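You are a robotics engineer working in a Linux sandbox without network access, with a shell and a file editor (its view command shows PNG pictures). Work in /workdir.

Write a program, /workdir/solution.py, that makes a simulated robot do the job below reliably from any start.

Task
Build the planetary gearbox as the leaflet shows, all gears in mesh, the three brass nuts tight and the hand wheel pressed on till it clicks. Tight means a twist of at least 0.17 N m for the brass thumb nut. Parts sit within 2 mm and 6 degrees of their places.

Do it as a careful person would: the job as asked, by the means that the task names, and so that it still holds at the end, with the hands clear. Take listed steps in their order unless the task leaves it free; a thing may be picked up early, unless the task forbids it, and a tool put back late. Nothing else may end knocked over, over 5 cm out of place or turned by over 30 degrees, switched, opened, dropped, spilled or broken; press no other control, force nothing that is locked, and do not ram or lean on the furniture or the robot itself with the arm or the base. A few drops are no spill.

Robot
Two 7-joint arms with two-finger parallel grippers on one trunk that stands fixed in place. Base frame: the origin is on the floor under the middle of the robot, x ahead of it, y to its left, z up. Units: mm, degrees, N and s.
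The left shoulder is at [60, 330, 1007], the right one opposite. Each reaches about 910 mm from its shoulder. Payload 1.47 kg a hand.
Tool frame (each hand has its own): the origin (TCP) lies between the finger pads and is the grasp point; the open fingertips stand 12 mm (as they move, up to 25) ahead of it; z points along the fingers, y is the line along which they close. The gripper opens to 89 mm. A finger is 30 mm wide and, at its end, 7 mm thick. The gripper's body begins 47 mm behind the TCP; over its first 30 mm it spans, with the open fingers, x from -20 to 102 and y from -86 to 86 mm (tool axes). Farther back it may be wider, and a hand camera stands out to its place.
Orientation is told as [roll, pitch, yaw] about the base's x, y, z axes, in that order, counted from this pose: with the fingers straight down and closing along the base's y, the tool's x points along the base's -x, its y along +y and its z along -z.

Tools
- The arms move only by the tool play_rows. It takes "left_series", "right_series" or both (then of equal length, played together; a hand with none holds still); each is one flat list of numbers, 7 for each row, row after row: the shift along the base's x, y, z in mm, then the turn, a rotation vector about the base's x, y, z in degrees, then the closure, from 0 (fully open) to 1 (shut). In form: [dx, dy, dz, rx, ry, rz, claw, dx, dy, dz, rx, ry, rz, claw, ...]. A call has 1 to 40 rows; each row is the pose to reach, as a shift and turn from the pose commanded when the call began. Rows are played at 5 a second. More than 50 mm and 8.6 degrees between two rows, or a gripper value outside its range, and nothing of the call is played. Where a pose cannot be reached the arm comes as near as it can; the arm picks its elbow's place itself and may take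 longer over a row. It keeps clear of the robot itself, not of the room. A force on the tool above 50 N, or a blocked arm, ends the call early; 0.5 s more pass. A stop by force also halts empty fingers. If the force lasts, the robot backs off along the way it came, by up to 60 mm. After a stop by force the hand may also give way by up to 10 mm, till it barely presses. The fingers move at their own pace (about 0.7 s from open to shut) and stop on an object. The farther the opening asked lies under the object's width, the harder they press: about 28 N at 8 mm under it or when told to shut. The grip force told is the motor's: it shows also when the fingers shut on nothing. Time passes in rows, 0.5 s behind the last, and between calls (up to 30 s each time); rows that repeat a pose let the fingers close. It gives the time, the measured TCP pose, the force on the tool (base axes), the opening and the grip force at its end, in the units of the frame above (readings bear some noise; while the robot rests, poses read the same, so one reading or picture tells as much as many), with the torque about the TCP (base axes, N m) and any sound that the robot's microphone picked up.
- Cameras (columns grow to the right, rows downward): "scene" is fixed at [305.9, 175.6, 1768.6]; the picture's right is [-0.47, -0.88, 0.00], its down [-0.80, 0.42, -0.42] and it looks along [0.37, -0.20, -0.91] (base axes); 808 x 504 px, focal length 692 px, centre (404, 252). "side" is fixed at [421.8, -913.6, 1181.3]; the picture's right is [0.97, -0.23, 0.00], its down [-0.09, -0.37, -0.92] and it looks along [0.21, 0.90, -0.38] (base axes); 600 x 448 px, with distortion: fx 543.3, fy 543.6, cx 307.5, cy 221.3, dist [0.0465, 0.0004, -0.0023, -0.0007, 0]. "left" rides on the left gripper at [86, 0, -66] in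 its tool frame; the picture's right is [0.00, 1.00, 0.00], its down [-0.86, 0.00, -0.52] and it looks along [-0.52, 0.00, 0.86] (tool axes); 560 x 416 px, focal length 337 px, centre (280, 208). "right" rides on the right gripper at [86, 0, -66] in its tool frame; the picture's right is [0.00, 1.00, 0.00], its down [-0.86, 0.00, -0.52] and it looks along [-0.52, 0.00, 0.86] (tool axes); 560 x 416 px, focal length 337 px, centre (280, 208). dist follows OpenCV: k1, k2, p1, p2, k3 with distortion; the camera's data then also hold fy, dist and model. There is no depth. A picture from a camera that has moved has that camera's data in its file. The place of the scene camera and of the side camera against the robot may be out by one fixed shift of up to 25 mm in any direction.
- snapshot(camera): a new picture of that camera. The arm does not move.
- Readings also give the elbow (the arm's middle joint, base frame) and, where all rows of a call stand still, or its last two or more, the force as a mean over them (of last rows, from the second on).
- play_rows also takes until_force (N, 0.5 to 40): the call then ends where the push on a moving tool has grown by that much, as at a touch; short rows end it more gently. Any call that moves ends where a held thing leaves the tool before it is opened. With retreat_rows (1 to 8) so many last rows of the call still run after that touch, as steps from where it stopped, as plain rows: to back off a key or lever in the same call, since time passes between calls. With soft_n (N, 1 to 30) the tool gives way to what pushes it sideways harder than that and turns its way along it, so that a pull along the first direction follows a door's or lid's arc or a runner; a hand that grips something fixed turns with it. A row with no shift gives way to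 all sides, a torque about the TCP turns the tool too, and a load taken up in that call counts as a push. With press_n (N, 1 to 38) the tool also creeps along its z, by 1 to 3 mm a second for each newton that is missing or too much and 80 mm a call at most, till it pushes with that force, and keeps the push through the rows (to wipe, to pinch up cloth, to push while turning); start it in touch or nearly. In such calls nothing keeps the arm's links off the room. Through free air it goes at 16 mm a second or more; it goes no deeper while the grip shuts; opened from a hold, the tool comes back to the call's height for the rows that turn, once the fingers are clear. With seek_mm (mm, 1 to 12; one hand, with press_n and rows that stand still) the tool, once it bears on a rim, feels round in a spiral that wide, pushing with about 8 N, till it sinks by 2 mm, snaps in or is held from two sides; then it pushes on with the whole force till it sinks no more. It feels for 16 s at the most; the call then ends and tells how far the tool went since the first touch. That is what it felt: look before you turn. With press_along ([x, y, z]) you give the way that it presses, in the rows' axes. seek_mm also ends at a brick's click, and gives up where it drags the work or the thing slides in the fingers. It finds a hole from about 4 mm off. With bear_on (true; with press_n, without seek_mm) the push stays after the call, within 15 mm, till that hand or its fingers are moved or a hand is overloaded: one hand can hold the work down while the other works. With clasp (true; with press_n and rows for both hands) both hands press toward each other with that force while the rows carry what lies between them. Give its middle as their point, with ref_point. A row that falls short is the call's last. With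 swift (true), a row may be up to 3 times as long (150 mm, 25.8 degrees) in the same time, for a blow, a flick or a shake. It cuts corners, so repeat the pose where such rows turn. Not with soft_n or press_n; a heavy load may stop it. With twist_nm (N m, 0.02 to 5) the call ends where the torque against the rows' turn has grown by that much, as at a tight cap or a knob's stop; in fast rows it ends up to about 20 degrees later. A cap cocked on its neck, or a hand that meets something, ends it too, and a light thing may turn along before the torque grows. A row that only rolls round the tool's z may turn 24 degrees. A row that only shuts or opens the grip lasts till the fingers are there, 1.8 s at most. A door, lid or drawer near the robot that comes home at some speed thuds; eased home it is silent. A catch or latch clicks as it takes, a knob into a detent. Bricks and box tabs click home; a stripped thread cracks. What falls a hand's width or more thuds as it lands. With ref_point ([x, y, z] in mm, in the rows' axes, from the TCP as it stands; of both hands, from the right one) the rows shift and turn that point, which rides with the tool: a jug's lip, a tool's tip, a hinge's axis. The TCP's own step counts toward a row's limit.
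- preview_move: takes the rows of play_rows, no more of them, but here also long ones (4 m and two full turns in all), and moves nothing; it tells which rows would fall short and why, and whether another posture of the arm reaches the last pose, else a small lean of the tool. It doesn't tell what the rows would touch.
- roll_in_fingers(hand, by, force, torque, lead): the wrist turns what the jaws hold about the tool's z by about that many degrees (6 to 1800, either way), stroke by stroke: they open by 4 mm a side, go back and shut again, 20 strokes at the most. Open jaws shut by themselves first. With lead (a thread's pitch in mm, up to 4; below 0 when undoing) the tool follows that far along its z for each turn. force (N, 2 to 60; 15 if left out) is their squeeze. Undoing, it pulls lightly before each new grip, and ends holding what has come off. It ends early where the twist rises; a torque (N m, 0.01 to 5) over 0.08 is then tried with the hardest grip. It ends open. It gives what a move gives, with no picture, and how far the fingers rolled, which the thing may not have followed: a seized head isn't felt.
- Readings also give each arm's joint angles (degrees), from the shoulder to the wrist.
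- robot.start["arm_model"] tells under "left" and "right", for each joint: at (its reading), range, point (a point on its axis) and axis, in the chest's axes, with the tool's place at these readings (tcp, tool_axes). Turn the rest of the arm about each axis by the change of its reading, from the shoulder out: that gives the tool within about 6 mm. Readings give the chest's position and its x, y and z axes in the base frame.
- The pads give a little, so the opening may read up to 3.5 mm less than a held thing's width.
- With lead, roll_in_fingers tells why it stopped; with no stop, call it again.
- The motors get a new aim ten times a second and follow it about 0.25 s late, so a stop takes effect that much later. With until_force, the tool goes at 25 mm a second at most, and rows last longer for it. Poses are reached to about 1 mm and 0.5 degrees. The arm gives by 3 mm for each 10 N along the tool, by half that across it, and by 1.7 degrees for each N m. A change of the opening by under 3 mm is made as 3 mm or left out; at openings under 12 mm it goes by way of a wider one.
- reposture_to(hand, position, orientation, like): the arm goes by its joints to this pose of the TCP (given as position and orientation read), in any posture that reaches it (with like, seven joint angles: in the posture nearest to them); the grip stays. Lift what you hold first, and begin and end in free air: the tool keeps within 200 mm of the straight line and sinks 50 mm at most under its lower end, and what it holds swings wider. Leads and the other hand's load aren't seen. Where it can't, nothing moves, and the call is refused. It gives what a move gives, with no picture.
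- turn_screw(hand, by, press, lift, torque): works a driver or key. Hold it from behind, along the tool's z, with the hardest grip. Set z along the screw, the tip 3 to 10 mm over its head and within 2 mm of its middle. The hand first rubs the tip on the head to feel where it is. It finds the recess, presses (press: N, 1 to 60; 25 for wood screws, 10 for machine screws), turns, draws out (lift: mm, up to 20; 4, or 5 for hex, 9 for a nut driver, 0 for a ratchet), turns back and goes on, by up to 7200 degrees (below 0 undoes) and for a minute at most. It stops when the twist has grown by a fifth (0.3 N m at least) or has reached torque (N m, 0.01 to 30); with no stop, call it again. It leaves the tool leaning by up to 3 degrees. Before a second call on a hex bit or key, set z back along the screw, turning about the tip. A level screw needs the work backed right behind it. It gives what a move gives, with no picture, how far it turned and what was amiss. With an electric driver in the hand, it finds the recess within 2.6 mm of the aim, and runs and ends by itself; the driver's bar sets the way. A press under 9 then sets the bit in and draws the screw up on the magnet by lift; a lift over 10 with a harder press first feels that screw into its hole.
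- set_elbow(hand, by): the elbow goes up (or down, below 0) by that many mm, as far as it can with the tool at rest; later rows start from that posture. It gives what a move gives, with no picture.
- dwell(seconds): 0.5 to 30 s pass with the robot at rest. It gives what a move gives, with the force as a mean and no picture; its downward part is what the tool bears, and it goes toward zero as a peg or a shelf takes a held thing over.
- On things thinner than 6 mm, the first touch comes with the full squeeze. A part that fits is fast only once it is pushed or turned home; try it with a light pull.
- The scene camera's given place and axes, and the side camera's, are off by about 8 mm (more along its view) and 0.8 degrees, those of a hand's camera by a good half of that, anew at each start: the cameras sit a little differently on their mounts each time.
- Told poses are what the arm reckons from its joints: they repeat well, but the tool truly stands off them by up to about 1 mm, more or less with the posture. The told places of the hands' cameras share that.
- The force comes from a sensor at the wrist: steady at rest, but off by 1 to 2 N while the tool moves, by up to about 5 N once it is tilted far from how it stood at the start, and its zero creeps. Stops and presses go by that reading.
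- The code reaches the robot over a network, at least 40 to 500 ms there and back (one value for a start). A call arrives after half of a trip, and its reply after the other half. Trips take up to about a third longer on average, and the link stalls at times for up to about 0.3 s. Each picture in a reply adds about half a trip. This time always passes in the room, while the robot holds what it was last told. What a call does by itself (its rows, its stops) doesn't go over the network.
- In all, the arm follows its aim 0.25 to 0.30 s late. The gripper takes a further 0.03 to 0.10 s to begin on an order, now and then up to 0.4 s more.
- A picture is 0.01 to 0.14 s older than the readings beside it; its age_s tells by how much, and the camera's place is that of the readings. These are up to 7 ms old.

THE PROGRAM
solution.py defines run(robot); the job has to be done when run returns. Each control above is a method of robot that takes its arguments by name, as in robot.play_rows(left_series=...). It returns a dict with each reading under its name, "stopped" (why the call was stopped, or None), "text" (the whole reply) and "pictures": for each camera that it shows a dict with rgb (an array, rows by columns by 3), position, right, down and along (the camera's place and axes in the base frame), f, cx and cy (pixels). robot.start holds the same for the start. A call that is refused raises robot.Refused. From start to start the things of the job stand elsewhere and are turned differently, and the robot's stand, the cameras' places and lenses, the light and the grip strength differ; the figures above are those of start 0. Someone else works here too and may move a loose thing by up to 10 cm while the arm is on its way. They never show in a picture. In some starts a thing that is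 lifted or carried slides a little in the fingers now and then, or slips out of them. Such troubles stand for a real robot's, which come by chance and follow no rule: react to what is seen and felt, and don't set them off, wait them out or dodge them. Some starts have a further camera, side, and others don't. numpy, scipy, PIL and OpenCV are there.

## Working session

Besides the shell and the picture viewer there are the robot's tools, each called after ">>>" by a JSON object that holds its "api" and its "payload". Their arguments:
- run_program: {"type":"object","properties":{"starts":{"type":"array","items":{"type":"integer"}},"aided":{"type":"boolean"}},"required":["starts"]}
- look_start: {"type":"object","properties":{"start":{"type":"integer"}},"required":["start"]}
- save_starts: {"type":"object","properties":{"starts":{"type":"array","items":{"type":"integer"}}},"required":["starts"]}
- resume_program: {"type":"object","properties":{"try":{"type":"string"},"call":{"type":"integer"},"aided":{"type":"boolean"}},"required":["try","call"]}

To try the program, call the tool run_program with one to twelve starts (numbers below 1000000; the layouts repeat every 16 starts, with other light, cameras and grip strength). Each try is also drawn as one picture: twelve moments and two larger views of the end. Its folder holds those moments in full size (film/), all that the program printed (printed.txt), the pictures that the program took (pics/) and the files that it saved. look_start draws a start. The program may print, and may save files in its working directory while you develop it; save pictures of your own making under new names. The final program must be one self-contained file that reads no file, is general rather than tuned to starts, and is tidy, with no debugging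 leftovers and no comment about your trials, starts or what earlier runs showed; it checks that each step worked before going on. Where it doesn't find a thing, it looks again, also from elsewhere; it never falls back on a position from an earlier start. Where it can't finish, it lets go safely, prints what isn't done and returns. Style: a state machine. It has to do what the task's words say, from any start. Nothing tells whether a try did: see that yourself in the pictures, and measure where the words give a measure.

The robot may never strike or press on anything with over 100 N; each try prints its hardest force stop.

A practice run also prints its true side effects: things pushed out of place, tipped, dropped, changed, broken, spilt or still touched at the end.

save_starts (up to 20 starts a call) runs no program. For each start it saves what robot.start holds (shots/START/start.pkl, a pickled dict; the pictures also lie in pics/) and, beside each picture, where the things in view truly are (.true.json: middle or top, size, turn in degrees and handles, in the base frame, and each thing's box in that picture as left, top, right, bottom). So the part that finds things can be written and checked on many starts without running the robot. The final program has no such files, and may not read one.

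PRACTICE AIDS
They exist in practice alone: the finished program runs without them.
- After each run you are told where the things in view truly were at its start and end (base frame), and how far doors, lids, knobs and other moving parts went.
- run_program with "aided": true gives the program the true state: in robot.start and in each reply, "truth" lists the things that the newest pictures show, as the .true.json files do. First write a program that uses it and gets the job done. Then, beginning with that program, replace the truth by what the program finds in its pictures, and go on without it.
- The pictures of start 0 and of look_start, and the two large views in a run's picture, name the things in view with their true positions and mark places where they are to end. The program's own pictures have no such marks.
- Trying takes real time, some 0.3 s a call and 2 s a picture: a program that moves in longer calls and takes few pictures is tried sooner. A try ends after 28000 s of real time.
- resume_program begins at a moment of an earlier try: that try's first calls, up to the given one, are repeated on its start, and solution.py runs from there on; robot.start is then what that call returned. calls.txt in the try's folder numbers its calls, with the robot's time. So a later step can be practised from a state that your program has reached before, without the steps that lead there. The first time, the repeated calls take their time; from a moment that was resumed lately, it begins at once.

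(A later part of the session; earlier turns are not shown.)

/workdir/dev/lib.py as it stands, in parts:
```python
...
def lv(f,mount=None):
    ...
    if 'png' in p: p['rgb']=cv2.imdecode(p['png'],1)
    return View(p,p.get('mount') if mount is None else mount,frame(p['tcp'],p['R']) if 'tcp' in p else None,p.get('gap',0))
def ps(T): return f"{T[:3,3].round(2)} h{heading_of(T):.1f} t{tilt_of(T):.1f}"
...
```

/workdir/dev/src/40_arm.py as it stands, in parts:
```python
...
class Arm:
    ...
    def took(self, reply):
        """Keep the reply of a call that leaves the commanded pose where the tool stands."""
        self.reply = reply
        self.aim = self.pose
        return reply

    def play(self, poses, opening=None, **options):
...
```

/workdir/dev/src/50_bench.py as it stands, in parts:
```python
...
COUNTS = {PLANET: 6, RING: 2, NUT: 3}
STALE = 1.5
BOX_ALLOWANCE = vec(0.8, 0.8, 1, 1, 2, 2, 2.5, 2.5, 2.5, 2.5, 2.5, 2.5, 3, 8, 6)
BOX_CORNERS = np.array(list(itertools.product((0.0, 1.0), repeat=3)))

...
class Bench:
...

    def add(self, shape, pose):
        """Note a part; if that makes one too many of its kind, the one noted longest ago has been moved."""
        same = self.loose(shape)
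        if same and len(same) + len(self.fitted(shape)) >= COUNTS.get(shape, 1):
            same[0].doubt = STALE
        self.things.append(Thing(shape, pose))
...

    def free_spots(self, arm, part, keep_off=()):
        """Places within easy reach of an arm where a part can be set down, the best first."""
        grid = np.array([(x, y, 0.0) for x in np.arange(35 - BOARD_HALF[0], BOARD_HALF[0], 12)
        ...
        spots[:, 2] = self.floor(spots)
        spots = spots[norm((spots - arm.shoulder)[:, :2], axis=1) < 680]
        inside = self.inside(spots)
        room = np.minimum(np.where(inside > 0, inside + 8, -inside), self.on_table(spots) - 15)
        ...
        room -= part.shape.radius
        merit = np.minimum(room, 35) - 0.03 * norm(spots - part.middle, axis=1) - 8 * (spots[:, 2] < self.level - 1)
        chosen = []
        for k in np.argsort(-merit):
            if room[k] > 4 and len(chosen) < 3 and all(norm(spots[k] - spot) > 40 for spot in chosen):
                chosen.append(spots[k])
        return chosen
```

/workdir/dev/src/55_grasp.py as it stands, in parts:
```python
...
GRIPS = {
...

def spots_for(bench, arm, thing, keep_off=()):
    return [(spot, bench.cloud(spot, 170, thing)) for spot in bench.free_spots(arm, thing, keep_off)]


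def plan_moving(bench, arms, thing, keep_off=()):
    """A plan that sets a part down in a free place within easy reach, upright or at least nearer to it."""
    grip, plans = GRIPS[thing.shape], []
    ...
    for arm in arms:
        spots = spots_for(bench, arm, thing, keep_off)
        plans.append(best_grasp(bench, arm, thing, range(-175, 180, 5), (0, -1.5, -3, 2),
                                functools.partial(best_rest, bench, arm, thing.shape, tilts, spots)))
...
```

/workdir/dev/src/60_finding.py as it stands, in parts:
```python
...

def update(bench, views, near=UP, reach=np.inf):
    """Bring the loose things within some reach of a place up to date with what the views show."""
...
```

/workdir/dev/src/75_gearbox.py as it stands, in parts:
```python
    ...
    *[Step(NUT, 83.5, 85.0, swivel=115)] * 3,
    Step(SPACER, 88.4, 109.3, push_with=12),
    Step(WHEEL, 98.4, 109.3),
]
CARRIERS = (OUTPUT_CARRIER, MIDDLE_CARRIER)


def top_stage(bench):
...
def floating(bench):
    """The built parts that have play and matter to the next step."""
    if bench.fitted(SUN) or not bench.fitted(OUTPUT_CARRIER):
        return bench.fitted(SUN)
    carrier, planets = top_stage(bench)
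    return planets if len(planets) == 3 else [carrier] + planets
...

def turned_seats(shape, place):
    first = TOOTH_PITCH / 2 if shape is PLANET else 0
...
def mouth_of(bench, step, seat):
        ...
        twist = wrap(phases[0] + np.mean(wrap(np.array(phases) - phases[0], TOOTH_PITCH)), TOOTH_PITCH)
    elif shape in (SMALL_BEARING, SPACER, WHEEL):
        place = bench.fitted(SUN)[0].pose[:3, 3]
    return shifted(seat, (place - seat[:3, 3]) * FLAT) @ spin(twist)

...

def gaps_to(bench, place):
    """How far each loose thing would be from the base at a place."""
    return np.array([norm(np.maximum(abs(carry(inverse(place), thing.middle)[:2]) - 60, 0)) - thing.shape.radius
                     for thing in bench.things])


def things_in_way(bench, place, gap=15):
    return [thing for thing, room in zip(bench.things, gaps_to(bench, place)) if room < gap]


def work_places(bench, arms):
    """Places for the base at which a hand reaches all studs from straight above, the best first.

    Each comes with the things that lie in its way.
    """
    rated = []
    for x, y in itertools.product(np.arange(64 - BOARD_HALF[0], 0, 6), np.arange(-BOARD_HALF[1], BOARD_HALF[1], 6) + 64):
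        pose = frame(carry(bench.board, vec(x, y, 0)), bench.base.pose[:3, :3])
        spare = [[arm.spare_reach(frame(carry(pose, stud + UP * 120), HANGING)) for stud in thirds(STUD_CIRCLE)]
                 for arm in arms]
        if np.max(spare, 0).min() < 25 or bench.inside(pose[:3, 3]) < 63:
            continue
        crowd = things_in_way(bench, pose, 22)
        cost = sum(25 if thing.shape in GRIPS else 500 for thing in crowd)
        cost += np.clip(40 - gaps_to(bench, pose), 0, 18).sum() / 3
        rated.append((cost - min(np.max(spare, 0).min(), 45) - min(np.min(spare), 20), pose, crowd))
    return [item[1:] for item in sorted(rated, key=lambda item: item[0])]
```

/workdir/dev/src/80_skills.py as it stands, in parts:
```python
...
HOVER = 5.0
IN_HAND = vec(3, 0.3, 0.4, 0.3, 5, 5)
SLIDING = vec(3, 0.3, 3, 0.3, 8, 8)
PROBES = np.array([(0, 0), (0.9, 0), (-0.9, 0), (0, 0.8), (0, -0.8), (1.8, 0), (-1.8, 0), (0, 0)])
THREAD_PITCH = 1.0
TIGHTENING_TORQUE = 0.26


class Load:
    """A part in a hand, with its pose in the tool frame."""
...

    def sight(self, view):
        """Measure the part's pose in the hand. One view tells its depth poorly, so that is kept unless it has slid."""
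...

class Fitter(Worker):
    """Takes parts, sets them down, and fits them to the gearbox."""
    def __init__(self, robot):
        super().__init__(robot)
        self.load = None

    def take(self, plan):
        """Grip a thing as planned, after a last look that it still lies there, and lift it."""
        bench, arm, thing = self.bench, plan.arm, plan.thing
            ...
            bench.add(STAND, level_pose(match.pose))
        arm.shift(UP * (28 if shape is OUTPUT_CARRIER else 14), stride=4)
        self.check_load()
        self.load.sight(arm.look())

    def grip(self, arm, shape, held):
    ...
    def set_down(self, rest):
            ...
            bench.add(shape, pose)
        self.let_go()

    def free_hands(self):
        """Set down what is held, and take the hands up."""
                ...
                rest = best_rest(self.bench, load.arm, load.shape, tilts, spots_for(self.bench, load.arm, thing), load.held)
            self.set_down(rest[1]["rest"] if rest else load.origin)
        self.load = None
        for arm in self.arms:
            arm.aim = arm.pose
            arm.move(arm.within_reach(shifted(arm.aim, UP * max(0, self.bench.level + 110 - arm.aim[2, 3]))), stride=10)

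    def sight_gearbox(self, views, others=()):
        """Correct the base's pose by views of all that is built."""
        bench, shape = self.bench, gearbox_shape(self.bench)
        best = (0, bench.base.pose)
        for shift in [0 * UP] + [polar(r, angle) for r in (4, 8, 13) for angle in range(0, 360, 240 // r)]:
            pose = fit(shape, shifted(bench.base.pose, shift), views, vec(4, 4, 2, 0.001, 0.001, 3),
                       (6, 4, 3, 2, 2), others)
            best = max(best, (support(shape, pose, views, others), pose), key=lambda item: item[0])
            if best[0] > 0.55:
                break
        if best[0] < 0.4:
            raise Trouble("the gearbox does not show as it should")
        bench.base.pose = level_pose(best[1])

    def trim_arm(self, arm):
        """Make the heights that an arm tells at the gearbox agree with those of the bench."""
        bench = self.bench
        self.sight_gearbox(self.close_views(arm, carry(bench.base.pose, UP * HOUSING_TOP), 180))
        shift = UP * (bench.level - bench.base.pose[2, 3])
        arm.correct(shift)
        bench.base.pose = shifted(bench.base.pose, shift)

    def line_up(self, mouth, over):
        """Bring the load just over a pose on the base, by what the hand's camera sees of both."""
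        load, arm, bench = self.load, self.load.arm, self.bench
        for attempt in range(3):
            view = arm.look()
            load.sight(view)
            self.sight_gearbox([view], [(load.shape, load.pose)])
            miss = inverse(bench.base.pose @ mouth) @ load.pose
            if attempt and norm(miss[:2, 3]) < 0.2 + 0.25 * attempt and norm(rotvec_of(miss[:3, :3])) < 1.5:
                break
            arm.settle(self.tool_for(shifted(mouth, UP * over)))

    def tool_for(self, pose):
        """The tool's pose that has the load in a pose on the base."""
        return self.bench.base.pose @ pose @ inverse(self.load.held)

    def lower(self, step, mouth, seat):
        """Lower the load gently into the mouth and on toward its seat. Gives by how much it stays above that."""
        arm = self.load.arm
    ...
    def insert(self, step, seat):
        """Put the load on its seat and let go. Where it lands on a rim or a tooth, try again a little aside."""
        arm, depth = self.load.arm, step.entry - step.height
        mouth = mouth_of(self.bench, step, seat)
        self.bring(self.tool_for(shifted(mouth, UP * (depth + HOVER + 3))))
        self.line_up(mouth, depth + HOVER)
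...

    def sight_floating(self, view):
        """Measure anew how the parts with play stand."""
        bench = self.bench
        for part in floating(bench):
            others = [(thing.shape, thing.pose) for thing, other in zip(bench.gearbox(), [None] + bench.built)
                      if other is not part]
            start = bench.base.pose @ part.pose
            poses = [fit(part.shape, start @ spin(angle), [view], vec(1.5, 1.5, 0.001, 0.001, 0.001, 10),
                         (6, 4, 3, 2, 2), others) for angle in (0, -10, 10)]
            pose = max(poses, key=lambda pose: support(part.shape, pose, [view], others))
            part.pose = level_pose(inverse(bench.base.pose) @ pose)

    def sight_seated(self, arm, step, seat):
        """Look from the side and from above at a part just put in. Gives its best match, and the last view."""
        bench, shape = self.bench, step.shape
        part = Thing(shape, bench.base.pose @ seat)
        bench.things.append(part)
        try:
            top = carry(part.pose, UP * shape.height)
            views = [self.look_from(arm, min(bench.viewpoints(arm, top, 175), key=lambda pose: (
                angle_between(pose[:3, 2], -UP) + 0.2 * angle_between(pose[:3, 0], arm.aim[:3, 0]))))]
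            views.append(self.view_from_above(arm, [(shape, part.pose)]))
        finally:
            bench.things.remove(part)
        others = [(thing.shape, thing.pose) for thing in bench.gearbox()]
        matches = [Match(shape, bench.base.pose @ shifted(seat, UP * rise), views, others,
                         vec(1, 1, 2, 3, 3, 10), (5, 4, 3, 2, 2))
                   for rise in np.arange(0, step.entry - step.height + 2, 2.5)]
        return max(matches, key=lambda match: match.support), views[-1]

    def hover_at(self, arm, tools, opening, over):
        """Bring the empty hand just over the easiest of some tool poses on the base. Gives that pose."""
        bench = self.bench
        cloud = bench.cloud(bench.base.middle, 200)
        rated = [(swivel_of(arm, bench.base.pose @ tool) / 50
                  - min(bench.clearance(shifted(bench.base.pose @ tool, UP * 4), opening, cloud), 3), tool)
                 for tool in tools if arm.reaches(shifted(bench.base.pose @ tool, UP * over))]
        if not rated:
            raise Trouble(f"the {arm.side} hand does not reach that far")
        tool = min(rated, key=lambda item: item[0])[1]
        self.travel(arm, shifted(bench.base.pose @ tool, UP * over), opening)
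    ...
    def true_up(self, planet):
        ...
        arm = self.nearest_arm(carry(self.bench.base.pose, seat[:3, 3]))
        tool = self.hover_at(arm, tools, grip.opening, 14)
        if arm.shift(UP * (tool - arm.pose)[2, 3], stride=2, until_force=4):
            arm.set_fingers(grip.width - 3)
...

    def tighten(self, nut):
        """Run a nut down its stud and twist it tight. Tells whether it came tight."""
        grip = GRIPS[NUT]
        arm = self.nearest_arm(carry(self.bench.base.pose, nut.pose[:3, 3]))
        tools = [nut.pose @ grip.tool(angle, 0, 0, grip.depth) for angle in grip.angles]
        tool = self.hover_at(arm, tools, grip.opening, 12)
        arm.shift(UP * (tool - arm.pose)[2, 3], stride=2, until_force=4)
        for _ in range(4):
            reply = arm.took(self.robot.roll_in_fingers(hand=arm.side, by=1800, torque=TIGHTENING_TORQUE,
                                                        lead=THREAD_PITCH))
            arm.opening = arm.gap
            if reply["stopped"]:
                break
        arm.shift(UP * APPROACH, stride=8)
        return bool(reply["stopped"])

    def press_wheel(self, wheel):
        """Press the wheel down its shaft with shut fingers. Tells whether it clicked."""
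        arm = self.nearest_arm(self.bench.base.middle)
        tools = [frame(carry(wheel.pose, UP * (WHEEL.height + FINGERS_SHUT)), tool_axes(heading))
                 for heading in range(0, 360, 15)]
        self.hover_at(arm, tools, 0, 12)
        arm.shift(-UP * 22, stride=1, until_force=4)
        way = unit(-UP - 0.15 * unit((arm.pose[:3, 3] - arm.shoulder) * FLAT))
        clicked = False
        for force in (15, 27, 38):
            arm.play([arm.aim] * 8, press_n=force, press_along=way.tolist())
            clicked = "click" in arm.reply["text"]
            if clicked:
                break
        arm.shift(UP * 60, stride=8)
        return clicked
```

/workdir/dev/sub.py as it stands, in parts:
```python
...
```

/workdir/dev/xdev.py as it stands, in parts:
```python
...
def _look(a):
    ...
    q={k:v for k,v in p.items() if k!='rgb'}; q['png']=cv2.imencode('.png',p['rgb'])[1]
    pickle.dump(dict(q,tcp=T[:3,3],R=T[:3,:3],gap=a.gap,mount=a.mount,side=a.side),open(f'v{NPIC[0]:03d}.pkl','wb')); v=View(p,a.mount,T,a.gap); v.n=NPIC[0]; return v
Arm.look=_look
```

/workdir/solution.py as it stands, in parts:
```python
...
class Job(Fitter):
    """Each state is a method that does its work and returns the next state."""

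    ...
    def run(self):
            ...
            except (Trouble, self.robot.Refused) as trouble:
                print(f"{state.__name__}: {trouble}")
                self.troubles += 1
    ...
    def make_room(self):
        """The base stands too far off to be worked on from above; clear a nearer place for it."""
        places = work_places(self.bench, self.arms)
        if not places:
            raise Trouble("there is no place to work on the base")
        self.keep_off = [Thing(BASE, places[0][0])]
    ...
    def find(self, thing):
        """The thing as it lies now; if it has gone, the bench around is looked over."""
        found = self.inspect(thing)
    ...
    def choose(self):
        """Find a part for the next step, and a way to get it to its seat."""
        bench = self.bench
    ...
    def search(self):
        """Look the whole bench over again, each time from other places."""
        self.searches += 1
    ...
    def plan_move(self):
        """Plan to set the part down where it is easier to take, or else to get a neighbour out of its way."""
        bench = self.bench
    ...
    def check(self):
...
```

```bash
cd /workdir/dev; cp -r src /tmp/src_before_ctx5; python3 - <<'E'
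from sub import sub
# clarity
sub(30,"def __init__(self, picture, mount=None, tool=None, gap=0.0):","def __init__(self, picture, mount=None, tool=None, gap=0.0, clarity=1.0):")
sub(30,"        self.gap = gap\n","        self.gap = gap\n        self.clarity = clarity\n")
sub(30,'''    """A picture with its camera's place, and the hand that took it."""''','''    """A picture with its camera's place and the hand that took it. Clarity is the share of edges that it can show."""''')
sub(30,"return np.minimum(1, 3 * weight) * np.exp(-(offset / (0.45 * span)) ** 2)","return np.minimum(1, 3 * weight) * np.exp(-(offset / (0.45 * span)) ** 2) / view.clarity")
sub(40,"        self.mount = np.eye(4)\n","        self.mount = np.eye(4)\n        self.clarity = 1.0\n")
sub(40,'''        return View(dict(picture, position=picture["position"] + self.trim), self.mount, self.pose, self.gap)''','''        picture = dict(picture, position=picture["position"] + self.trim)
        return View(picture, self.mount, self.pose, self.gap, self.clarity)''')
sub(40,'''    def raise_elbow(self):
        if abs(self.reading("joint angles")[2]) > 25:
            self.reply = self.robot.set_elbow(hand=self.side, by=150)

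''','')
sub(70,'''            arm.mount = np.eye(4)
''','''            arm.mount, arm.clarity = np.eye(4), 1.0
''')
sub(70,'''            if len(views) < 4 or min(support(BASE, pose, [view]) for view in views) < 0.45:
                continue
''','''            shares = [support(BASE, pose, [view]) for view in views]
            if len(views) < 4 or min(shares) < max(0.38, 0.75 * np.median(shares)):
                continue
''')
sub(70,'''            bench.follow_base(pose)
            return list(views)''','''            bench.follow_base(pose)
            arm.clarity = np.clip(np.median(shares) / SHARP_SUPPORT, 0.65, 1)
            for view in views:
                view.clarity = arm.clarity
            return list(views)''')
sub(70,"FINGERS_SHUT = 24.8\n","FINGERS_SHUT = 24.8\nSHARP_SUPPORT = 0.78\n")
# models
sub(20,'''def make_tube(name, height, radius, hole):
    shape = Shape(name, height, reversible=True)
    for z in (0, height):
        shape.circle(radius, z, count=32)
''','''def make_tube(name, height, radius, hole, chamfer=0.0):
    shape = Shape(name, height, reversible=True)
    for z in (chamfer, height - chamfer):
        shape.circle(radius - chamfer / 4, z, count=32)
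''')
sub(20,'make_tube("spacer", 10.0, 7.4, 4.0)','make_tube("spacer", 10.0, 7.4, 4.05, chamfer=0.5)')
sub(20,"    shape.circle(2.9, 49, count=16)\n","    shape.circle(2.9, 49, count=16)\n    shape.circle(3.9, 48, count=16)\n")
# route: ease onto the goal
sub(50,'''        corners = [arm.aim] + raised + [goal]
''','''        eased = [shifted(goal, UP * height) for height in (14, 6, 2) if height < lifts[-1]]
        corners = [arm.aim] + raised + raised[-1:] + eased + [goal]
''')
E
grep -n "raise_elbow" -r . --include=*.py | head -3
sed -i 's/v=View(p,a.mount,T,a.gap)/v=View(p,a.mount,T,a.gap,a.clarity)/; s/gap=a.gap,mount=a.mount,/gap=a.gap,clarity=a.clarity,mount=a.mount,/' xdev.py
sed -i "s/else None,p.get('gap',0))/else None,p.get('gap',0),p.get('clarity',1.0))/" lib.py; grep -n clarity lib.py xdev.py | cut -c1-80
W=220 X='settled|^       ' ./lg 019_start10 0 200 | tail -32; W=220 X='settled|^       |box' ./lg 019_start12 480 700 | grep -B8 -A12 "left the tool" | head -70
```

```text
./exp1.py:21:        a.travel(a.rest_pose(),950); a.raise_elbow()
lib.py:9:    return View(p,p.get('mount') if mount is None else mount,frame(p['t
xdev.py:14:    pickle.dump(dict(q,tcp=T[:3,3],R=T[:3,:3],gap=a.gap,clarity=a.cla
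CHECK 130 t336 move_part ring
 grip small bearing right g21.7 F[-0.2 0.2 -0.3] [0.84 -0. 27.2] p0.0 r0.0 h-0.2
 held v46 [0.09 0.21 27.23] p-0.1 r0.0 h-0.2 0.65
 !stop t352.6 p[682.1 -262.7 780.8] F[0.1 0.3 -0.4] M[-0.05, -0.03, 0.0] g21.7/25.0 touch
CHECK 140 t356 choose ring
CHECK 140 t356 make_room ring
CHECK 140 t356 shift_base ring
TROUBLE shift_base the base is no longer where it was
CHECK 148 t375 recover ring
CHECK 154 t384 choose ring
CHECK 154 t384 make_room ring
 inspect cover v53 None
CHECK 162 t456 make_room ring
CHECK 162 t456 shift_base ring
CHECK 167 t501 make_room ring
CHECK 167 t501 shift_base ring
TROUBLE shift_base there is no way to take the base
CHECK 171 t537 recover ring
CHECK 177 t575 choose ring
CHECK 177 t575 make_room ring
CHECK 177 t575 shift_base ring
TROUBLE shift_base there is no way to take the base
CHECK 181 t582 recover ring
CHECK 187 t620 choose ring
CHECK 187 t620 make_room ring
CHECK 187 t620 shift_base ring
TROUBLE shift_base the base is no longer where it was
CHECK 194 t658 recover ring
CHECK 200 t666 choose ring
CHECK 200 t666 make_room ring
CHECK 200 t666 shift_base ring
TROUBLE shift_base the base is no longer where it was
 float v160 [-10.1 18.5]c0.2/0.5 [-10.9 -19.2]c0.3/0.3 [22.3 -0.4]c1.0/0.6
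 float v162 [-10.5 18.7]c0.3/0.4 [-10.7 -19.2]c0.7/0.5 [22.3 -0.1]c0.6/0.2
CHECK 523 t1363 choose ring
 inspect ring v164 [823.15 248.1 750.32] h157.2 t14.4
CHECK 528 t1380 plan_move ring
CHECK 528 t1380 move_part ring
 grip ring left g81.5 F[-0.1 1.1 1.2] [-14.54 0.05 19.16] p24.6 r-0.3 h117.9
 held v166 [-13.22 0.38 18.03] p24.5 r-0.3 h117.5 0.53
 !stop t1401.6 p[730.7 171.8 830.37] F[-0.3 1.2 1.1] M[-0.19, 0.01, -0.09] g70.3/0.1 stopped in row 8 (left hand): the held thing left the tool; 
 stopped in row 8 (left hand): the held thing left the tool; the commanded pose is now the measured one [19.5 16.2 40.9]
TROUBLE move_part the left arm did not get through
CHECK 535 t1402 recover ring
 float v169 [-10.7 18.7]c0.1/0.2 [-10.8 -19.2]c0.6/0.4 [22.2 0.1]c0.4/0.4
CHECK 544 t1422 mesh_planets ring
CHECK 544 t1422 choose ring
 inspect ring v171 [778.24 206. 753.8] h34.2 t0.0
CHECK 549 t1437 fetch ring
 grip ring left g81.5 F[-0.1 1.4 1.5] [4.43 0. 21.12] p4.9 r-0.0 h60.1
 held v173 [4.28 0.68 21.26] p5.1 r-0.2 h60.2 0.43
CHECK 555 t1453 fit_part ring
 held v174 [4.73 0.66 21.29] p4.9 r-0.3 h60.3 0.41
 held v175 [4.54 0.47 21.05] p4.8 r-0.2 h60.3 0.41
--
 SEATED cover v194 [0.3 0.4 0.8] h-0.1 t0.5 s0.56
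 float v194 [0.4 -0.]h33.4
CHECK 618 t1631 choose small bearing
 inspect small bearing v196 [619.44 -135.43 753.8] h-0.1 t0.0
CHECK 622 t1640 fetch small bearing
 grip small bearing right g21.3 F[0.6 -0.5 1.] [-0.76 -0.01 27.45] p-0.1 r0.2 h30.0
 held v198 [-1.29 0.09 27.47] p0.7 r0.2 h30.0 0.70
CHECK 628 t1660 fit_part small bearing
 !stop t1661.3 p[624.2 -86.1 884.65] F[0.4 -0.7 0.9] M[0.11, 0.05, 0.0] g11.5/0.0 stopped in row 5 (right hand): the held thing left the tool; 
 stopped in row 5 (right hand): the held thing left the tool; the commanded pose is now the measured one [-5.8 -55.5 -14.9]
TROUBLE fit_part the right arm did not get through
CHECK 629 t1661 recover small bearing
CHECK 635 t1669 choose small bearing
CHECK 635 t1669 search small bearing
CHECK 653 t1712 choose small bearing
 inspect small bearing v210 [622.57 -111. 753.8] h4.7 t0.0
CHECK 657 t1730 fetch small bearing
 grip small bearing right g21.6 F[0. -1.2 1.1] [0.07 0. 26.85] p-0.1 r-0.0 h90.0
 held v212 [0.04 -0.15 26.91] p2.5 r-0.0 h90.0 0.57
CHECK 663 t1744 fit_part small bearing
 held v213 [-0.57 0.34 26.98] p1.3 r0.0 h89.9 0.61
 held v214 [0.03 0.01 26.88] p-0.8 r0.0 h90.0 0.62
```

```bash
cd /workdir; grep -E "SEATED" runs/019_start3/log.txt | awk '{print $2,$3,$4}' | tr '\n' ';'; dev/py <<'E'
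import re
L=open('/workdir/runs/019_start3/log.txt').read(); N=[int(x) for x in re.findall(r'SEATED .* v(\d+)',L)]
T=[]
for k in (0,3,7,11,17):
    for n in (N[k]-1,N[k]): T.append(cv2.resize(rv('019_start3',n).rgb,(420,312)))
sheet([T[i] for i in (0,2,4,6,8,1,3,5,7,9)][:10],5)
im=Image.open('/tmp/a.png'); im.resize((1750,520)).save('/tmp/a.png')
E
```

```text
large bearing v35;output carrier v48;planet v56 [0.8;planet v66 [;planet v76 [;ring v94 [-0.4;middle carrier v102;planet v112 [;planet v121 [-0.6;planet v130 [;ring v142 [-0.6;input sun v151;cover v161 [-0.4;small bearing v170;nut v178 [;nut v191 [-0.;nut v201 [;spacer v211 [-0.1;hand wheel v220;
```

View /tmp/a.png

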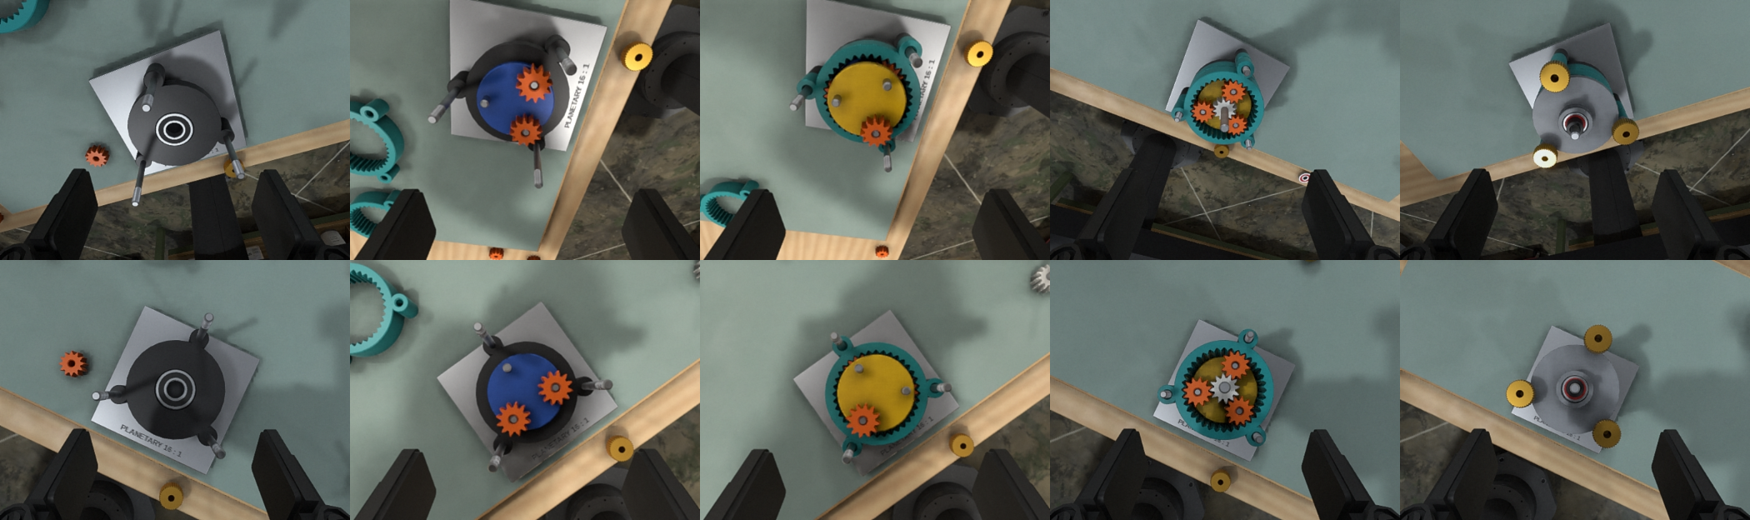

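```bash
cd /workdir/dev; python3 - <<'E'
from sub import sub
import re
# ---- arm: sounds
sub(40,"        self.clarity = 1.0\n","        self.clarity = 1.0\n        self.sounds = \"\"\n")
sub(40,"""        self.reply = reply
        self.aim = self.pose
        return reply""","""        self.reply = reply
        self.aim = self.pose
        self.sounds += str(reply.get("heard", ""))
        return reply""")
# ---- bench
sub(50,'''    def add(self, shape, pose):
        """Note a part; if that makes one too many of its kind, the one noted longest ago has been moved."""
        same = self.loose(shape)
        if same and len(same) + len(self.fitted(shape)) >= COUNTS.get(shape, 1):
''','''    def lacks(self, shape):
        return len(self.loose(shape)) + len(self.fitted(shape)) < COUNTS.get(shape, 1)

    def add(self, shape, pose):
        """Note a part; if that makes one too many of its kind, the one noted longest ago has been moved."""
        same = self.loose(shape)
        if same and not self.lacks(shape):
''')
sub(50,'''    def free_spots(self, arm, part, keep_off=()):
        """Places within easy reach of an arm where a part can be set down, the best first."""''','''    def free_spots(self, arm, part, keep_off, takers):
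        """Places where an arm can set a part down within easy reach of one of the takers, the best first."""''')
sub(50,'''        spots = spots[norm((spots - arm.shoulder)[:, :2], axis=1) < 680]
''','''        spots = spots[np.any([norm((spots - taker.shoulder)[:, :2], axis=1) < EASY_REACH for taker in takers], 0)]
        stretch = np.maximum(norm((spots - arm.shoulder)[:, :2], axis=1) - EASY_REACH, 0)
''')
sub(50,'''        merit = np.minimum(room, 35) - 0.03 * norm(spots - part.middle, axis=1) - 8 * (spots[:, 2] < self.level - 1)
        chosen = []
        for k in np.argsort(-merit):
            if room[k] > 4 and len(chosen) < 3 and all(norm(spots[k] - spot) > 40 for spot in chosen):
''','''        merit = (np.minimum(room, 35) - 0.03 * norm(spots - part.middle, axis=1) - 0.4 * stretch
                 - 8 * (spots[:, 2] < self.level - 1))
        chosen = []
        for k in np.argsort(-merit):
            if room[k] > 4 and stretch[k] < 110 and len(chosen) < 3 and all(norm(spots[k] - s) > 40 for s in chosen):
''')
sub(50,"STALE = 1.5\n","STALE = 1.5\nEASY_REACH = 680.0\n")
sub(55,'''def spots_for(bench, arm, thing, keep_off=()):
    return [(spot, bench.cloud(spot, 170, thing)) for spot in bench.free_spots(arm, thing, keep_off)]


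def plan_moving(bench, arms, thing, keep_off=()):
    """A plan that sets a part down in a free place within easy reach, upright or at least nearer to it."""''','''def spots_for(bench, arm, thing, keep_off=(), takers=()):
    return [(spot, bench.cloud(spot, 170, thing)) for spot in bench.free_spots(arm, thing, keep_off, takers or [arm])]


def plan_moving(bench, arms, thing, keep_off=(), takers=()):
    """A plan that sets a part down in a free place within easy reach, upright or at least nearer to it."""''')
sub(55,"        spots = spots_for(bench, arm, thing, keep_off)\n","        spots = spots_for(bench, arm, thing, keep_off, [] if arm in takers else takers)\n")
# ---- finding
sub(60,'''def update(bench, views, near=UP''','''def changes(view, before, level):
    """Where a view differs from an earlier one from about the same place, as a foreground."""
    earlier = before.lookup(before.tone, view.on_level(view.pixels(), level))
    earlier *= np.median(view.tone / np.maximum(earlier, 1), (0, 1))
    excess = np.maximum(cv2.erode(earlier, disc(1)) - view.tone, view.tone - cv2.dilate(earlier, disc(1)))
    return np.clip(excess.max(2) / 5 - 1, -0.5, 1)


def update(bench, views, near=UP''')
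# ---- gearbox
sub(75,"Step(WHEEL, 98.4, 109.3)","Step(WHEEL, 101.0, 109.3)")
sub(75,"Step(SPACER, 88.4,","Step(SPACER, 88.7,")
sub(75,"CARRIERS = (OUTPUT_CARRIER, MIDDLE_CARRIER)\n","CARRIERS = (OUTPUT_CARRIER, MIDDLE_CARRIER)\nNUT_TRAVEL = 5.2\n")
sub(75,'''    if bench.fitted(SUN) or not bench.fitted(OUTPUT_CARRIER):
        return bench.fitted(SUN)
''','''    if bench.fitted(SMALL_BEARING) or not bench.fitted(OUTPUT_CARRIER):
        return []
    if bench.fitted(SUN):
        return bench.fitted(SUN)
''')
sub(75,'''    elif shape in (SMALL_BEARING, SPACER, WHEEL):
        place = bench.fitted(SUN)[0].pose[:3, 3]
''','''    elif shape in (SMALL_BEARING, SPACER, WHEEL):
        place = (bench.fitted(SMALL_BEARING) or bench.fitted(SUN))[0].pose[:3, 3]
''')
sub(75,'''def turned_seats(shape, place):''','''def arms_for(bench, arms, step):
    """The arms that reach one of a step's seats from straight above."""
    tools = [frame(carry(bench.base.pose, seat[:3, 3] * FLAT + UP * (step.entry + 55)), HANGING)
             for seat in seats_for(bench, step)]
    return [arm for arm in arms if max(map(arm.spare_reach, tools)) > 12]


def turned_seats(shape, place):''')
s=open('src/75_gearbox.py').read(); a=s.index('def gaps_to'); 
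s=s[:a]+'''def gaps_to(bench, place):
    """How far each loose thing would be from the base at a place."""
    middles = carry(inverse(place), np.reshape([thing.middle for thing in bench.things], (-1, 3)))
    return norm(np.maximum(abs(middles[:, :2]) - 60, 0), axis=1) - [thing.shape.radius for thing in bench.things]


def things_in_way(bench, place, gap=15):
    """The things too near to a place for the base, or to its way there."""
    start = bench.base.pose
    passing = np.min([gaps_to(bench, shifted(start, (place - start)[:3, 3] * k / 5)) for k in range(1, 5)], 0)
    blocking = (gaps_to(bench, place) < gap) | (passing < np.minimum(gap - 12, gaps_to(bench, start) - 3))
    return list(itertools.compress(bench.things, blocking))


def work_places(bench, arms):
    """Places for the base at which a hand reaches all studs from straight above, the best first.

    Each comes with the things that lie in its way.
    """
    heading = heading_of(bench.base.pose)
    axes, rated = join(heading - wrap(heading - heading_of(bench.board), 90)), []
    for x, y in itertools.product(np.arange(64 - BOARD_HALF[0], 0, 6), np.arange(64 - BOARD_HALF[1], BOARD_HALF[1] - 63, 6)):
        pose = frame(carry(bench.board, vec(x, y, 0)), axes)
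        spare = [[arm.spare_reach(frame(carry(pose, stud + UP * 120), HANGING)) for stud in thirds(STUD_CIRCLE)]
                 for arm in arms]
        if np.max(spare, 0).min() < 25:
            continue
        crowd = things_in_way(bench, pose, 22)
        cost = sum(25 if thing.shape in GRIPS else 500 for thing in crowd)
        cost += np.clip(40 - gaps_to(bench, pose), 0, 18).sum() / 3
        rated.append((cost - min(np.max(spare, 0).min(), 45) - min(np.min(spare), 20), pose, crowd))
    return [item[1:] for item in sorted(rated, key=lambda item: item[0])]
'''
open('src/75_gearbox.py','w').write(s)

# ---- skills
s=open('src/80_skills.py').read()
a=s.index('    def sight(self, view):'); b=s.index('class Fitter')
s=s[:a]+'''    def sight_at_rest(self, view):
        """Measure the part's pose in the hand while it still lies on the bench, where its height is known."""
        pose = view.tool @ self.held
        slack = STANDING if tilt_of(pose) < 1 else LEANING
        self.held = self.gripped = inverse(view.tool) @ fit(self.shape, pose, [view], slack)

    def sight(self, view):
        """Measure how the part has slid since. One view tells depth poorly, so that is put down to its height."""
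        shape, start, rated = self.shape, view.tool @ self.gripped, []
        for rise, pitch in itertools.product((0, -3, 3, -6, 6), (0, -8, 8, -16, 16)):
            pose = nudged(start, shape.middle(start), np.eye(3), np.r_[UP * rise, view.tool[:3, 1] * pitch])
            pose = fit(shape, pose, [view], LEANING[[2, 2, 0, 3, 4, 5]] if pitch else IN_HAND)
            rated.append((support(shape, pose, [view]) - 0.05 * bool(rise) - 0.08 * bool(pitch), pose))
        share, pose = max(rated, key=lambda item: item[0])
        if share < 0.3:
            raise Trouble(f"the {shape.name} does not show in the hand as it should")
        self.held = inverse(view.tool) @ pose
        if pose is not rated[0][1]:
            self.gripped = self.held
        if norm(shape.middle(pose) - shape.middle(start)) > 8 or angle_between(pose[:3, 2], start[:3, 2]) > 12:
            raise Trouble(f"the {shape.name} has slid too far in the fingers")


'''+s[b:]
open('src/80_skills.py','w').write(s)
sub(80,"LEANING[[2, 2, 0, 3, 4, 5]] if pitch else IN_HAND","SWUNG if pitch else IN_HAND")
sub(80,'''IN_HAND = vec(3, 0.3, 0.4, 0.3, 5, 5)
SLIDING = vec(3, 0.3, 3, 0.3, 8, 8)
''','''STANDING = vec(3, 3, 0.15, 0.2, 0.2, 5)
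LEANING = vec(3, 3, 0.4, 3, 3, 5)
IN_HAND = vec(0.2, 0.2, 3, 0.2, 0.2, 3)
SWUNG = vec(0.5, 0.5, 3, 4, 4, 3)
''')
sub(80,"TIGHTENING_TORQUE = 0.26\n","TIGHTENING_TORQUE = 0.26\nFULL_RUN = 1300.0\nHARDEST_PUSH = 45.0\n")
sub(80,'''        self.load = None

    def take(''','''        self.load = None
        self.last_looks = []

    def take(''')
sub(80,'''        arm.shift(UP * (28 if shape is OUTPUT_CARRIER else 14), stride=4)
        self.check_load()
        self.load.sight(arm.look())
''','''        self.load.sight_at_rest(arm.look())
        arm.shift(UP * (28 if shape is OUTPUT_CARRIER else 14), stride=4)
        self.check_load()
''')
sub(80,'''            self.set_down(rest[1]["rest"] if rest else load.origin)
        self.load = None
''','''            self.set_down(rest[1]["rest"] if rest else load.origin)
        elif load and load.shape is BASE:
            self.bench.base.pose = level_pose(shifted(load.pose, UP * (self.bench.level - load.pose[2, 3])))
        self.load = None
''')
s=open('src/80_skills.py').read()
a=s.index('    def sight_gearbox('); b=s.index('    def line_up(')
s=s[:a]+'''    def sight_gearbox(self, views, others=()):
        """Correct the base's pose by views of all that is built. Only several views can correct its height."""
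        bench, shape = self.bench, gearbox_shape(self.bench)
        start = shifted(bench.base.pose, UP * (bench.level - bench.base.pose[2, 3]))
        slack, best = vec(4, 4, 2 if len(views) > 1 else 0.3, 0.001, 0.001, 3), (0, start)
        for shift in [0 * UP] + [polar(r, angle) for r in (4, 8, 13) for angle in range(0, 360, 240 // r)]:
            pose = fit(shape, shifted(start, shift), views, slack, others=others)
            best = max(best, (support(shape, pose, views, others), pose), key=lambda item: item[0])
            if best[0] > 0.52:
                break
        if best[0] < 0.36:
            raise Trouble("the gearbox does not show as it should")
        bench.base.pose = level_pose(best[1])

    def locate_base(self):
        """See from high up whether the base still stands where it did, and find it if not."""
        bench, place = self.bench, self.bench.base.pose[:3, 3]
        arm = self.nearest_arm(place)
        view = self.look_from(arm, self.overhead(arm, place, 330))
        pose = fit(BASE, bench.base.pose, [view], vec(4, 4, 0.3, 0.001, 0.001, 3))
        if support(gearbox_shape(bench), pose, [view]) < 0.5:
            match = find_base(bench, view, place, 130)
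            if match.likely:
                bench.base.pose = level_pose(match.pose)
        self.sight_gearbox([view])

    def trim_arm(self, arm):
        """Make the heights that an arm tells at the gearbox agree with those of the bench."""
        bench = self.bench
        views = self.close_views(arm, carry(bench.base.pose, UP * HOUSING_TOP), 180)
        self.sight_gearbox(views)
        shift = UP * (bench.level - bench.base.pose[2, 3])
        arm.correct(shift)
        bench.base.pose = shifted(bench.base.pose, shift)
        self.last_looks = [(arm, view) for view in views]

    def find_on_gearbox(self, shape):
        """The match of a part that has fallen on the gearbox, from what has changed there since the last looks."""
        bench, views = self.bench, []
        for arm, before in self.last_looks:
            views.append(self.look_from(arm, before.tool))
            views[-1].foreground = changes(views[-1], before, bench.top)
        middle = bench.base.pose[:3, 3] * FLAT + UP * bench.top
        matches = [polish(bench, search(bench, shape, middle, 75, views, attitudes(shape)), views)
                   for attitudes in (flat_attitudes, leaning_attitudes)]
        return max((match for match in matches if match.likely), key=lambda match: match.merit, default=None)

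'''+s[b:]
a=s.index('    def sight_floating('); b=s.index('    def hover_at(')
s=s[:a]+'''    def sight_floating(self, view):
        """Measure anew how the parts with play stand; a carrier may have swung round with its planets."""
        bench = self.bench
        for part in floating(bench):
            others = [(thing.shape, thing.pose) for thing, other in zip(bench.gearbox(), [None] + bench.built)
                      if other is not part]
            swings = (0, -5, 5, -10, 10, -15, 15, -21, 21) if part.shape is not SUN else (0,)
            twists = (0, -10, 10) if part.shape not in CARRIERS else (0,)
            poses = [fit(part.shape, bench.base.pose @ spin(swing) @ part.pose @ spin(twist), [view],
                         vec(1.5, 1.5, 0.001, 0.001, 0.001, 10), others=others)
                     for swing, twist in itertools.product(swings, twists)]
            pose = max(poses, key=lambda pose: support(part.shape, pose, [view], others))
            part.pose = level_pose(inverse(bench.base.pose) @ pose)

    def seat_views(self, arm, shape, seat):
        """Look from the side and from above at a part just put in."""
        bench = self.bench
        part = Thing(shape, bench.base.pose @ seat)
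        bench.things.append(part)
        try:
            sides = bench.viewpoints(arm, carry(part.pose, UP * shape.height), 175)
            if not sides:
                raise Trouble("there is no room for a close look")
            side = min(sides, key=lambda pose: (angle_between(pose[:3, 2], -UP)
                                                + 0.2 * angle_between(pose[:3, 0], arm.aim[:3, 0])))
            return [self.look_from(arm, side), self.view_from_above(arm, [(shape, part.pose)])]
        finally:
            bench.things.remove(part)

    def sight_seated(self, step, seat, views):
        """The best match of a part on or over its seat."""
        bench, part = self.bench, Thing(step.shape, seat)
        bench.built.append(part)
        self.sight_floating(views[-1])
        bench.built.pop()
        others = [(thing.shape, thing.pose) for thing in bench.gearbox()]
        matches = [Match(step.shape, bench.base.pose @ shifted(pose, UP * rise), views, others,
                         vec(1, 1, 2, 3, 3, 10), (5, 4, 3, 2, 2))
                   for pose in (part.pose, seat) for rise in np.arange(0, step.entry - step.height + 2, 2.5)]
        return max(matches, key=lambda match: match.support)

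'''+s[b:]
a=s.index('    def tighten(')
s=s[:a]+'''    def tighten(self, nut):
        """Run a nut down its stud and twist it tight. Gives the angle that it took."""
        grip, rolled = GRIPS[NUT], 0.0
        arm = self.nearest_arm(carry(self.bench.base.pose, nut.pose[:3, 3]))
        tools = [nut.pose @ grip.tool(angle, 0, 0, grip.depth) for angle in grip.angles]
        tool = self.hover_at(arm, tools, grip.opening, 12)
        arm.shift(UP * (tool - arm.pose)[2, 3], stride=2, until_force=4)
        for _ in range(3):
            reply = arm.took(self.robot.roll_in_fingers(hand=arm.side, by=1800, torque=TIGHTENING_TORQUE,
                                                        lead=THREAD_PITCH))
            arm.opening, rolled = arm.gap, rolled + reply.get("fingers rolled", 0)
            if reply["stopped"]:
                break
        arm.set_fingers(max(arm.gap, grip.opening))
        arm.shift(UP * APPROACH, stride=8)
        if "torque asked" not in (reply["stopped"] or ""):
            raise Trouble("the nut has not come tight")
        return rolled

    def press_wheel(self, wheel):
        """Press the wheel down its shaft with shut fingers, harder and harder until it clicks."""
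        arm = self.nearest_arm(self.bench.base.middle)
        tools = [frame(carry(wheel.pose, UP * (WHEEL.height + FINGERS_SHUT)), tool_axes(heading))
                 for heading in range(0, 360, 15)]
        self.hover_at(arm, tools, 0, 12)
        arm.shift(-UP * 22, stride=1, until_force=4)
        way = unit(-UP - 0.15 * unit((arm.pose[:3, 3] - arm.shoulder) * FLAT))
        for force in (15, 27, 38, 38):
            home = self.clicked
            arm.play([arm.aim] * 8, press_n=force, press_along=way.tolist())
            if home:
                break
        for _ in range(8):
            if self.clicked or arm.force[2] > HARDEST_PUSH or arm.reply["stopped"]:
                break
            arm.play([shifted(arm.aim, way)] * 4)
        arm.shift(-way * 0.7 * arm.force[2], stride=4)
        arm.shift(UP * APPROACH, stride=8)
        if not self.clicked:
            raise Trouble("the hand wheel has not clicked")

    @property
    def clicked(self):
        return any(sound in arm.sounds for arm in self.arms for sound in ("snap", "click"))
'''
open('src/80_skills.py','w').write(s)
sub(80,'''        """Put the load on its seat and let go. Where it lands on a rim or a tooth, try again a little aside."""''','''        """Put the load on its seat and let go. Where it lands on a rim or a tooth, try again a little aside.

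        Gives how far above its seat it was let go.
        """''')
sub(80,'''                self.let_go()
                return
''','''                self.let_go()
                return above
''')
sub(80,"        tool = self.hover_at(arm, tools, grip.opening, 14)\n","        tool = self.hover_at(arm, tools, grip.width + 18, 14)\n")
E
cat > src/90_job.py <<'E'
# ---------------------------------------------------------------- the job, as a state machine

MESH_TOLERANCE = 0.8
MOST_TROUBLES = 8
MOST_STATES = 50


class Job(Fitter):
    """Each state is a method that does its work and returns the next state."""

    def __init__(self, robot):
        super().__init__(robot)
        self.base_placed = False
        self.part = self.plan = self.pending = None
        self.keep_off = []
        self.let_go_at = np.inf
        self.troubles = self.states = self.searches = 0

    @property
    def step(self):
        built = len(self.bench.built)
        return STEPS[built] if built < len(STEPS) else None

    def run(self):
        state = self.start
        while state:
            self.states += 1
            try:
                state = state()
            except (Trouble, ValueError, self.robot.Refused) as trouble:
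                print(f"{state.__name__}: {trouble}")
                self.troubles += 1
                state = self.recover if state != self.finish else None
            if state and (self.troubles > MOST_TROUBLES or self.states > MOST_STATES):
                self.progress()
                state = self.finish

    def progress(self):
        self.troubles = self.states = self.searches = 0
        self.keep_off = []

    def start(self):
        self.set_up()
        self.progress()
        return self.make_room

    def make_room(self):
        """The base stands too far off to be worked on from above; clear a nearer place for it."""
        places = work_places(self.bench, self.arms)
        if not places:
            raise Trouble("there is no place to work on the base")
        (place, crowd), start = places[0], self.bench.base.pose
        self.keep_off = [Thing(BASE, shifted(place, (start - place)[:3, 3] * share)) for share in (0, 0.35, 0.7)]
        if not crowd:
            return self.shift_base
        self.part = self.find(crowd[0])
        return self.plan_move if self.part else self.make_room

    def shift_base(self):
        bench, place = self.bench, self.keep_off[0].pose
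        self.look_around(place[:3, 3])
        if things_in_way(bench, place):
            return self.make_room
        self.plan = plan_shifting_base(bench, self.arms, place)
        if self.plan is None:
            raise Trouble("there is no way to take the base")
        self.take(self.plan)
        self.set_down(self.plan.rest)
        for arm in sorted(self.arms, key=lambda arm: arm is not self.plan.arm):
            self.trim_arm(arm)
        self.base_placed = True
        self.progress()
        return self.choose

    def find(self, thing):
        """The thing as it lies now; if it has gone, the bench around is looked over."""
        found = self.inspect(thing)
        if found is None:
            self.look_around(thing.middle)
        return found

    def choose(self):
        """Find a part for the next step, and a way to get it to its seat."""
        bench = self.bench
        if not self.base_placed:
            return self.make_room
        if self.pending or not self.step:
            return self.pending or self.finish
        parts = bench.loose(self.step.shape)
        if not parts:
            return self.search
        self.part = self.find(min(parts, key=lambda part: norm(part.middle - bench.base.middle) + 200 * part.doubt))
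        if self.part is None:
            return self.choose
        self.plan = plan_fitting(bench, self.arms, self.part, self.step)
        return self.fetch if self.plan else self.plan_move

    def search(self):
        """Look the whole bench over again, each time from other places."""
        self.searches += 1
        if self.searches > 3:
            return self.finish
        shift = (-55, 50, -100)[self.searches - 1]
        update(self.bench, [view for arm in self.arms for view in self.survey_views(arm, shift)])
        self.look_around(self.bench.base.middle)
        return self.choose

    def plan_move(self):
        """Plan to set the part down where it is easier to take, or else to get a neighbour out of its way."""
        bench, part = self.bench, self.part
        for takers in (arms_for(bench, self.arms, self.step) if self.base_placed else [], []):
            self.plan = plan_moving(bench, self.arms, part, self.keep_off, takers)
            if self.plan:
                return self.move_part
        neighbours = sorted((thing for thing in bench.things if thing.shape in GRIPS and thing is not part),
                            key=lambda thing: norm(thing.middle - part.middle) - thing.shape.radius)
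        for neighbour in neighbours[:3]:
            neighbour = neighbour in bench.things and self.find(neighbour)
            self.plan = neighbour and plan_moving(bench, self.arms, neighbour,
                                                  self.keep_off + [Thing(part.shape, part.pose, 60)])
            if self.plan:
                return self.move_part
        raise Trouble(f"there is no way to take the {part.shape.name}")

    def move_part(self):
        """Move a part; if it was upright already, its place was no good, so it does not come back there."""
        thing = self.plan.thing
        if tilt_of(thing.pose) < 5:
            self.keep_off.append(Thing(thing.shape, thing.pose))
        self.take(self.plan)
        self.set_down(self.plan.rest)
        return self.choose

    def fetch(self):
        for arm in self.arms:
            arm.sounds = ""
        self.take(self.plan)
        return self.fit_part

    def fit_part(self):
        if self.step.shape is NUT:
            self.start_nut(self.step, self.plan.seat)
        else:
            self.let_go_at = self.insert(self.step, self.plan.seat)
        return self.check

    def check(self):
        """See that the part sits in its place; push it if it stands proud, take it again if it lies wrong."""
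        bench, step, arm, seat = self.bench, self.step, self.plan.arm, self.plan.seat
        views = self.seat_views(arm, step.shape, seat)
        match = self.sight_seated(step, seat, views)
        pose = inverse(bench.base.pose) @ match.pose
        rise, pose[2, 3] = pose[2, 3] - step.height, step.height
        if not match.likely or tilt_of(pose) > 8 or abs(norm(pose[:2, 3]) - norm(seat[:2, 3])) > 4:
            raise Trouble(f"the {step.shape.name} is not in its place")
        if step.shape not in (NUT, WHEEL) and rise > (7 if self.let_go_at < 1.5 else 1.2):
            if self.push(step, level_pose(pose), rise) > 1.5:
                bench.add(step.shape, match.pose)
                raise Trouble(f"the {step.shape.name} stands proud")
            views = self.seat_views(arm, step.shape, level_pose(pose))
        bench.built.append(Thing(step.shape, level_pose(pose)))
        self.sight_floating(views[-1])
        self.last_looks, self.plan = [(arm, view) for view in views], None
        self.pending = {NUT: self.tighten_nut, WHEEL: self.press}.get(step.shape)
        self.progress()
        return self.mesh_planets if self.step and self.step.shape is RING else self.choose

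    def mesh_planets(self):
        """Set the three planets so that the ring can drop over them."""
        planets = top_stage(self.bench)[1]
        for attempt in range(6):
            if max(map(clash_with_ring, planets)) < MESH_TOLERANCE + 0.06 * attempt:
                break
            self.true_up(max(planets, key=off_station))
        return self.choose

    def tighten_nut(self):
        """A nut that comes tight early may be cocked, so then its height is felt."""
        nut, step = self.bench.built[-1], STEPS[len(self.bench.built) - 1]
        home = shifted(nut.pose, UP * (step.height - NUT_TRAVEL - nut.pose[2, 3]))
        rolled, nut.pose = self.tighten(nut), home
        if rolled < FULL_RUN and self.push(step, home, NUT_TRAVEL) > NUT_TRAVEL / 2:
            raise Trouble("the nut is stuck above the cover")
        self.pending = None
        return self.choose

    def press(self):
        self.press_wheel(self.bench.built[-1])
        self.pending = None
        return self.choose

    def recover(self):
        """Free the hands, see how things lie, and take the step up again."""
        bench = self.bench
        if bench is None or not bench.things and not bench.built:
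            return self.start
        places = [arm.pose[:3, 3] * FLAT + UP * bench.level for arm in self.arms
                  if norm(arm.aim[:3, 3] - arm.rest_pose()[:3, 3]) > 30]
        self.free_hands()
        self.locate_base()
        for place in places:
            self.look_around(place)
        lost = self.plan and self.plan.thing.shape
        if self.base_placed and lost in TINTS and bench.lacks(lost):
            return self.search_gearbox
        return self.review

    def search_gearbox(self):
        """A part has got lost on its way; it may lie on the gearbox, even in its seat."""
        bench, shape = self.bench, self.plan.thing.shape
        match = self.find_on_gearbox(shape)
        if match is None:
            return self.search
        pose = inverse(bench.base.pose) @ match.pose
        for seat in seats_for(bench, self.step) if shape is self.step.shape and not self.searches else []:
            miss = inverse(seat) @ pose
            if (norm(miss[:2, 3]) < 4 and miss[2, 3] < self.step.entry - self.step.height + 3 and tilt_of(miss) < 8
                    and abs(heading_of(miss)) < (shape.period or 15) / 2):
                self.searches, self.let_go_at, self.plan.seat = 1, np.inf, seat
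                return self.check
        bench.add(shape, match.pose)
        return self.review

    def review(self):
        """Measure again how the gears stand before going on."""
        if floating(self.bench):
            self.sight_floating(self.view_from_above(self.nearest_arm(self.bench.base.middle)))
        return self.mesh_planets if self.step and self.step.shape is RING else self.choose

    def finish(self):
        """Say what is not done, let go, and take the hands clear."""
        built = self.bench.built if self.bench else []
        undone = [f"the {built[-1].shape.name} is not fast"] if self.pending else []
        undone += [f"the {step.shape.name} is not fitted" for step in STEPS[len(built):]]
        print("Not done: " + "; ".join(undone) if undone else "The gearbox is built.")
        if self.bench:
            self.free_hands()
            for arm in self.arms:
                self.park(arm)
        return None


def run(robot):
    Job(robot).run()
E
```

```text
(no output)
```

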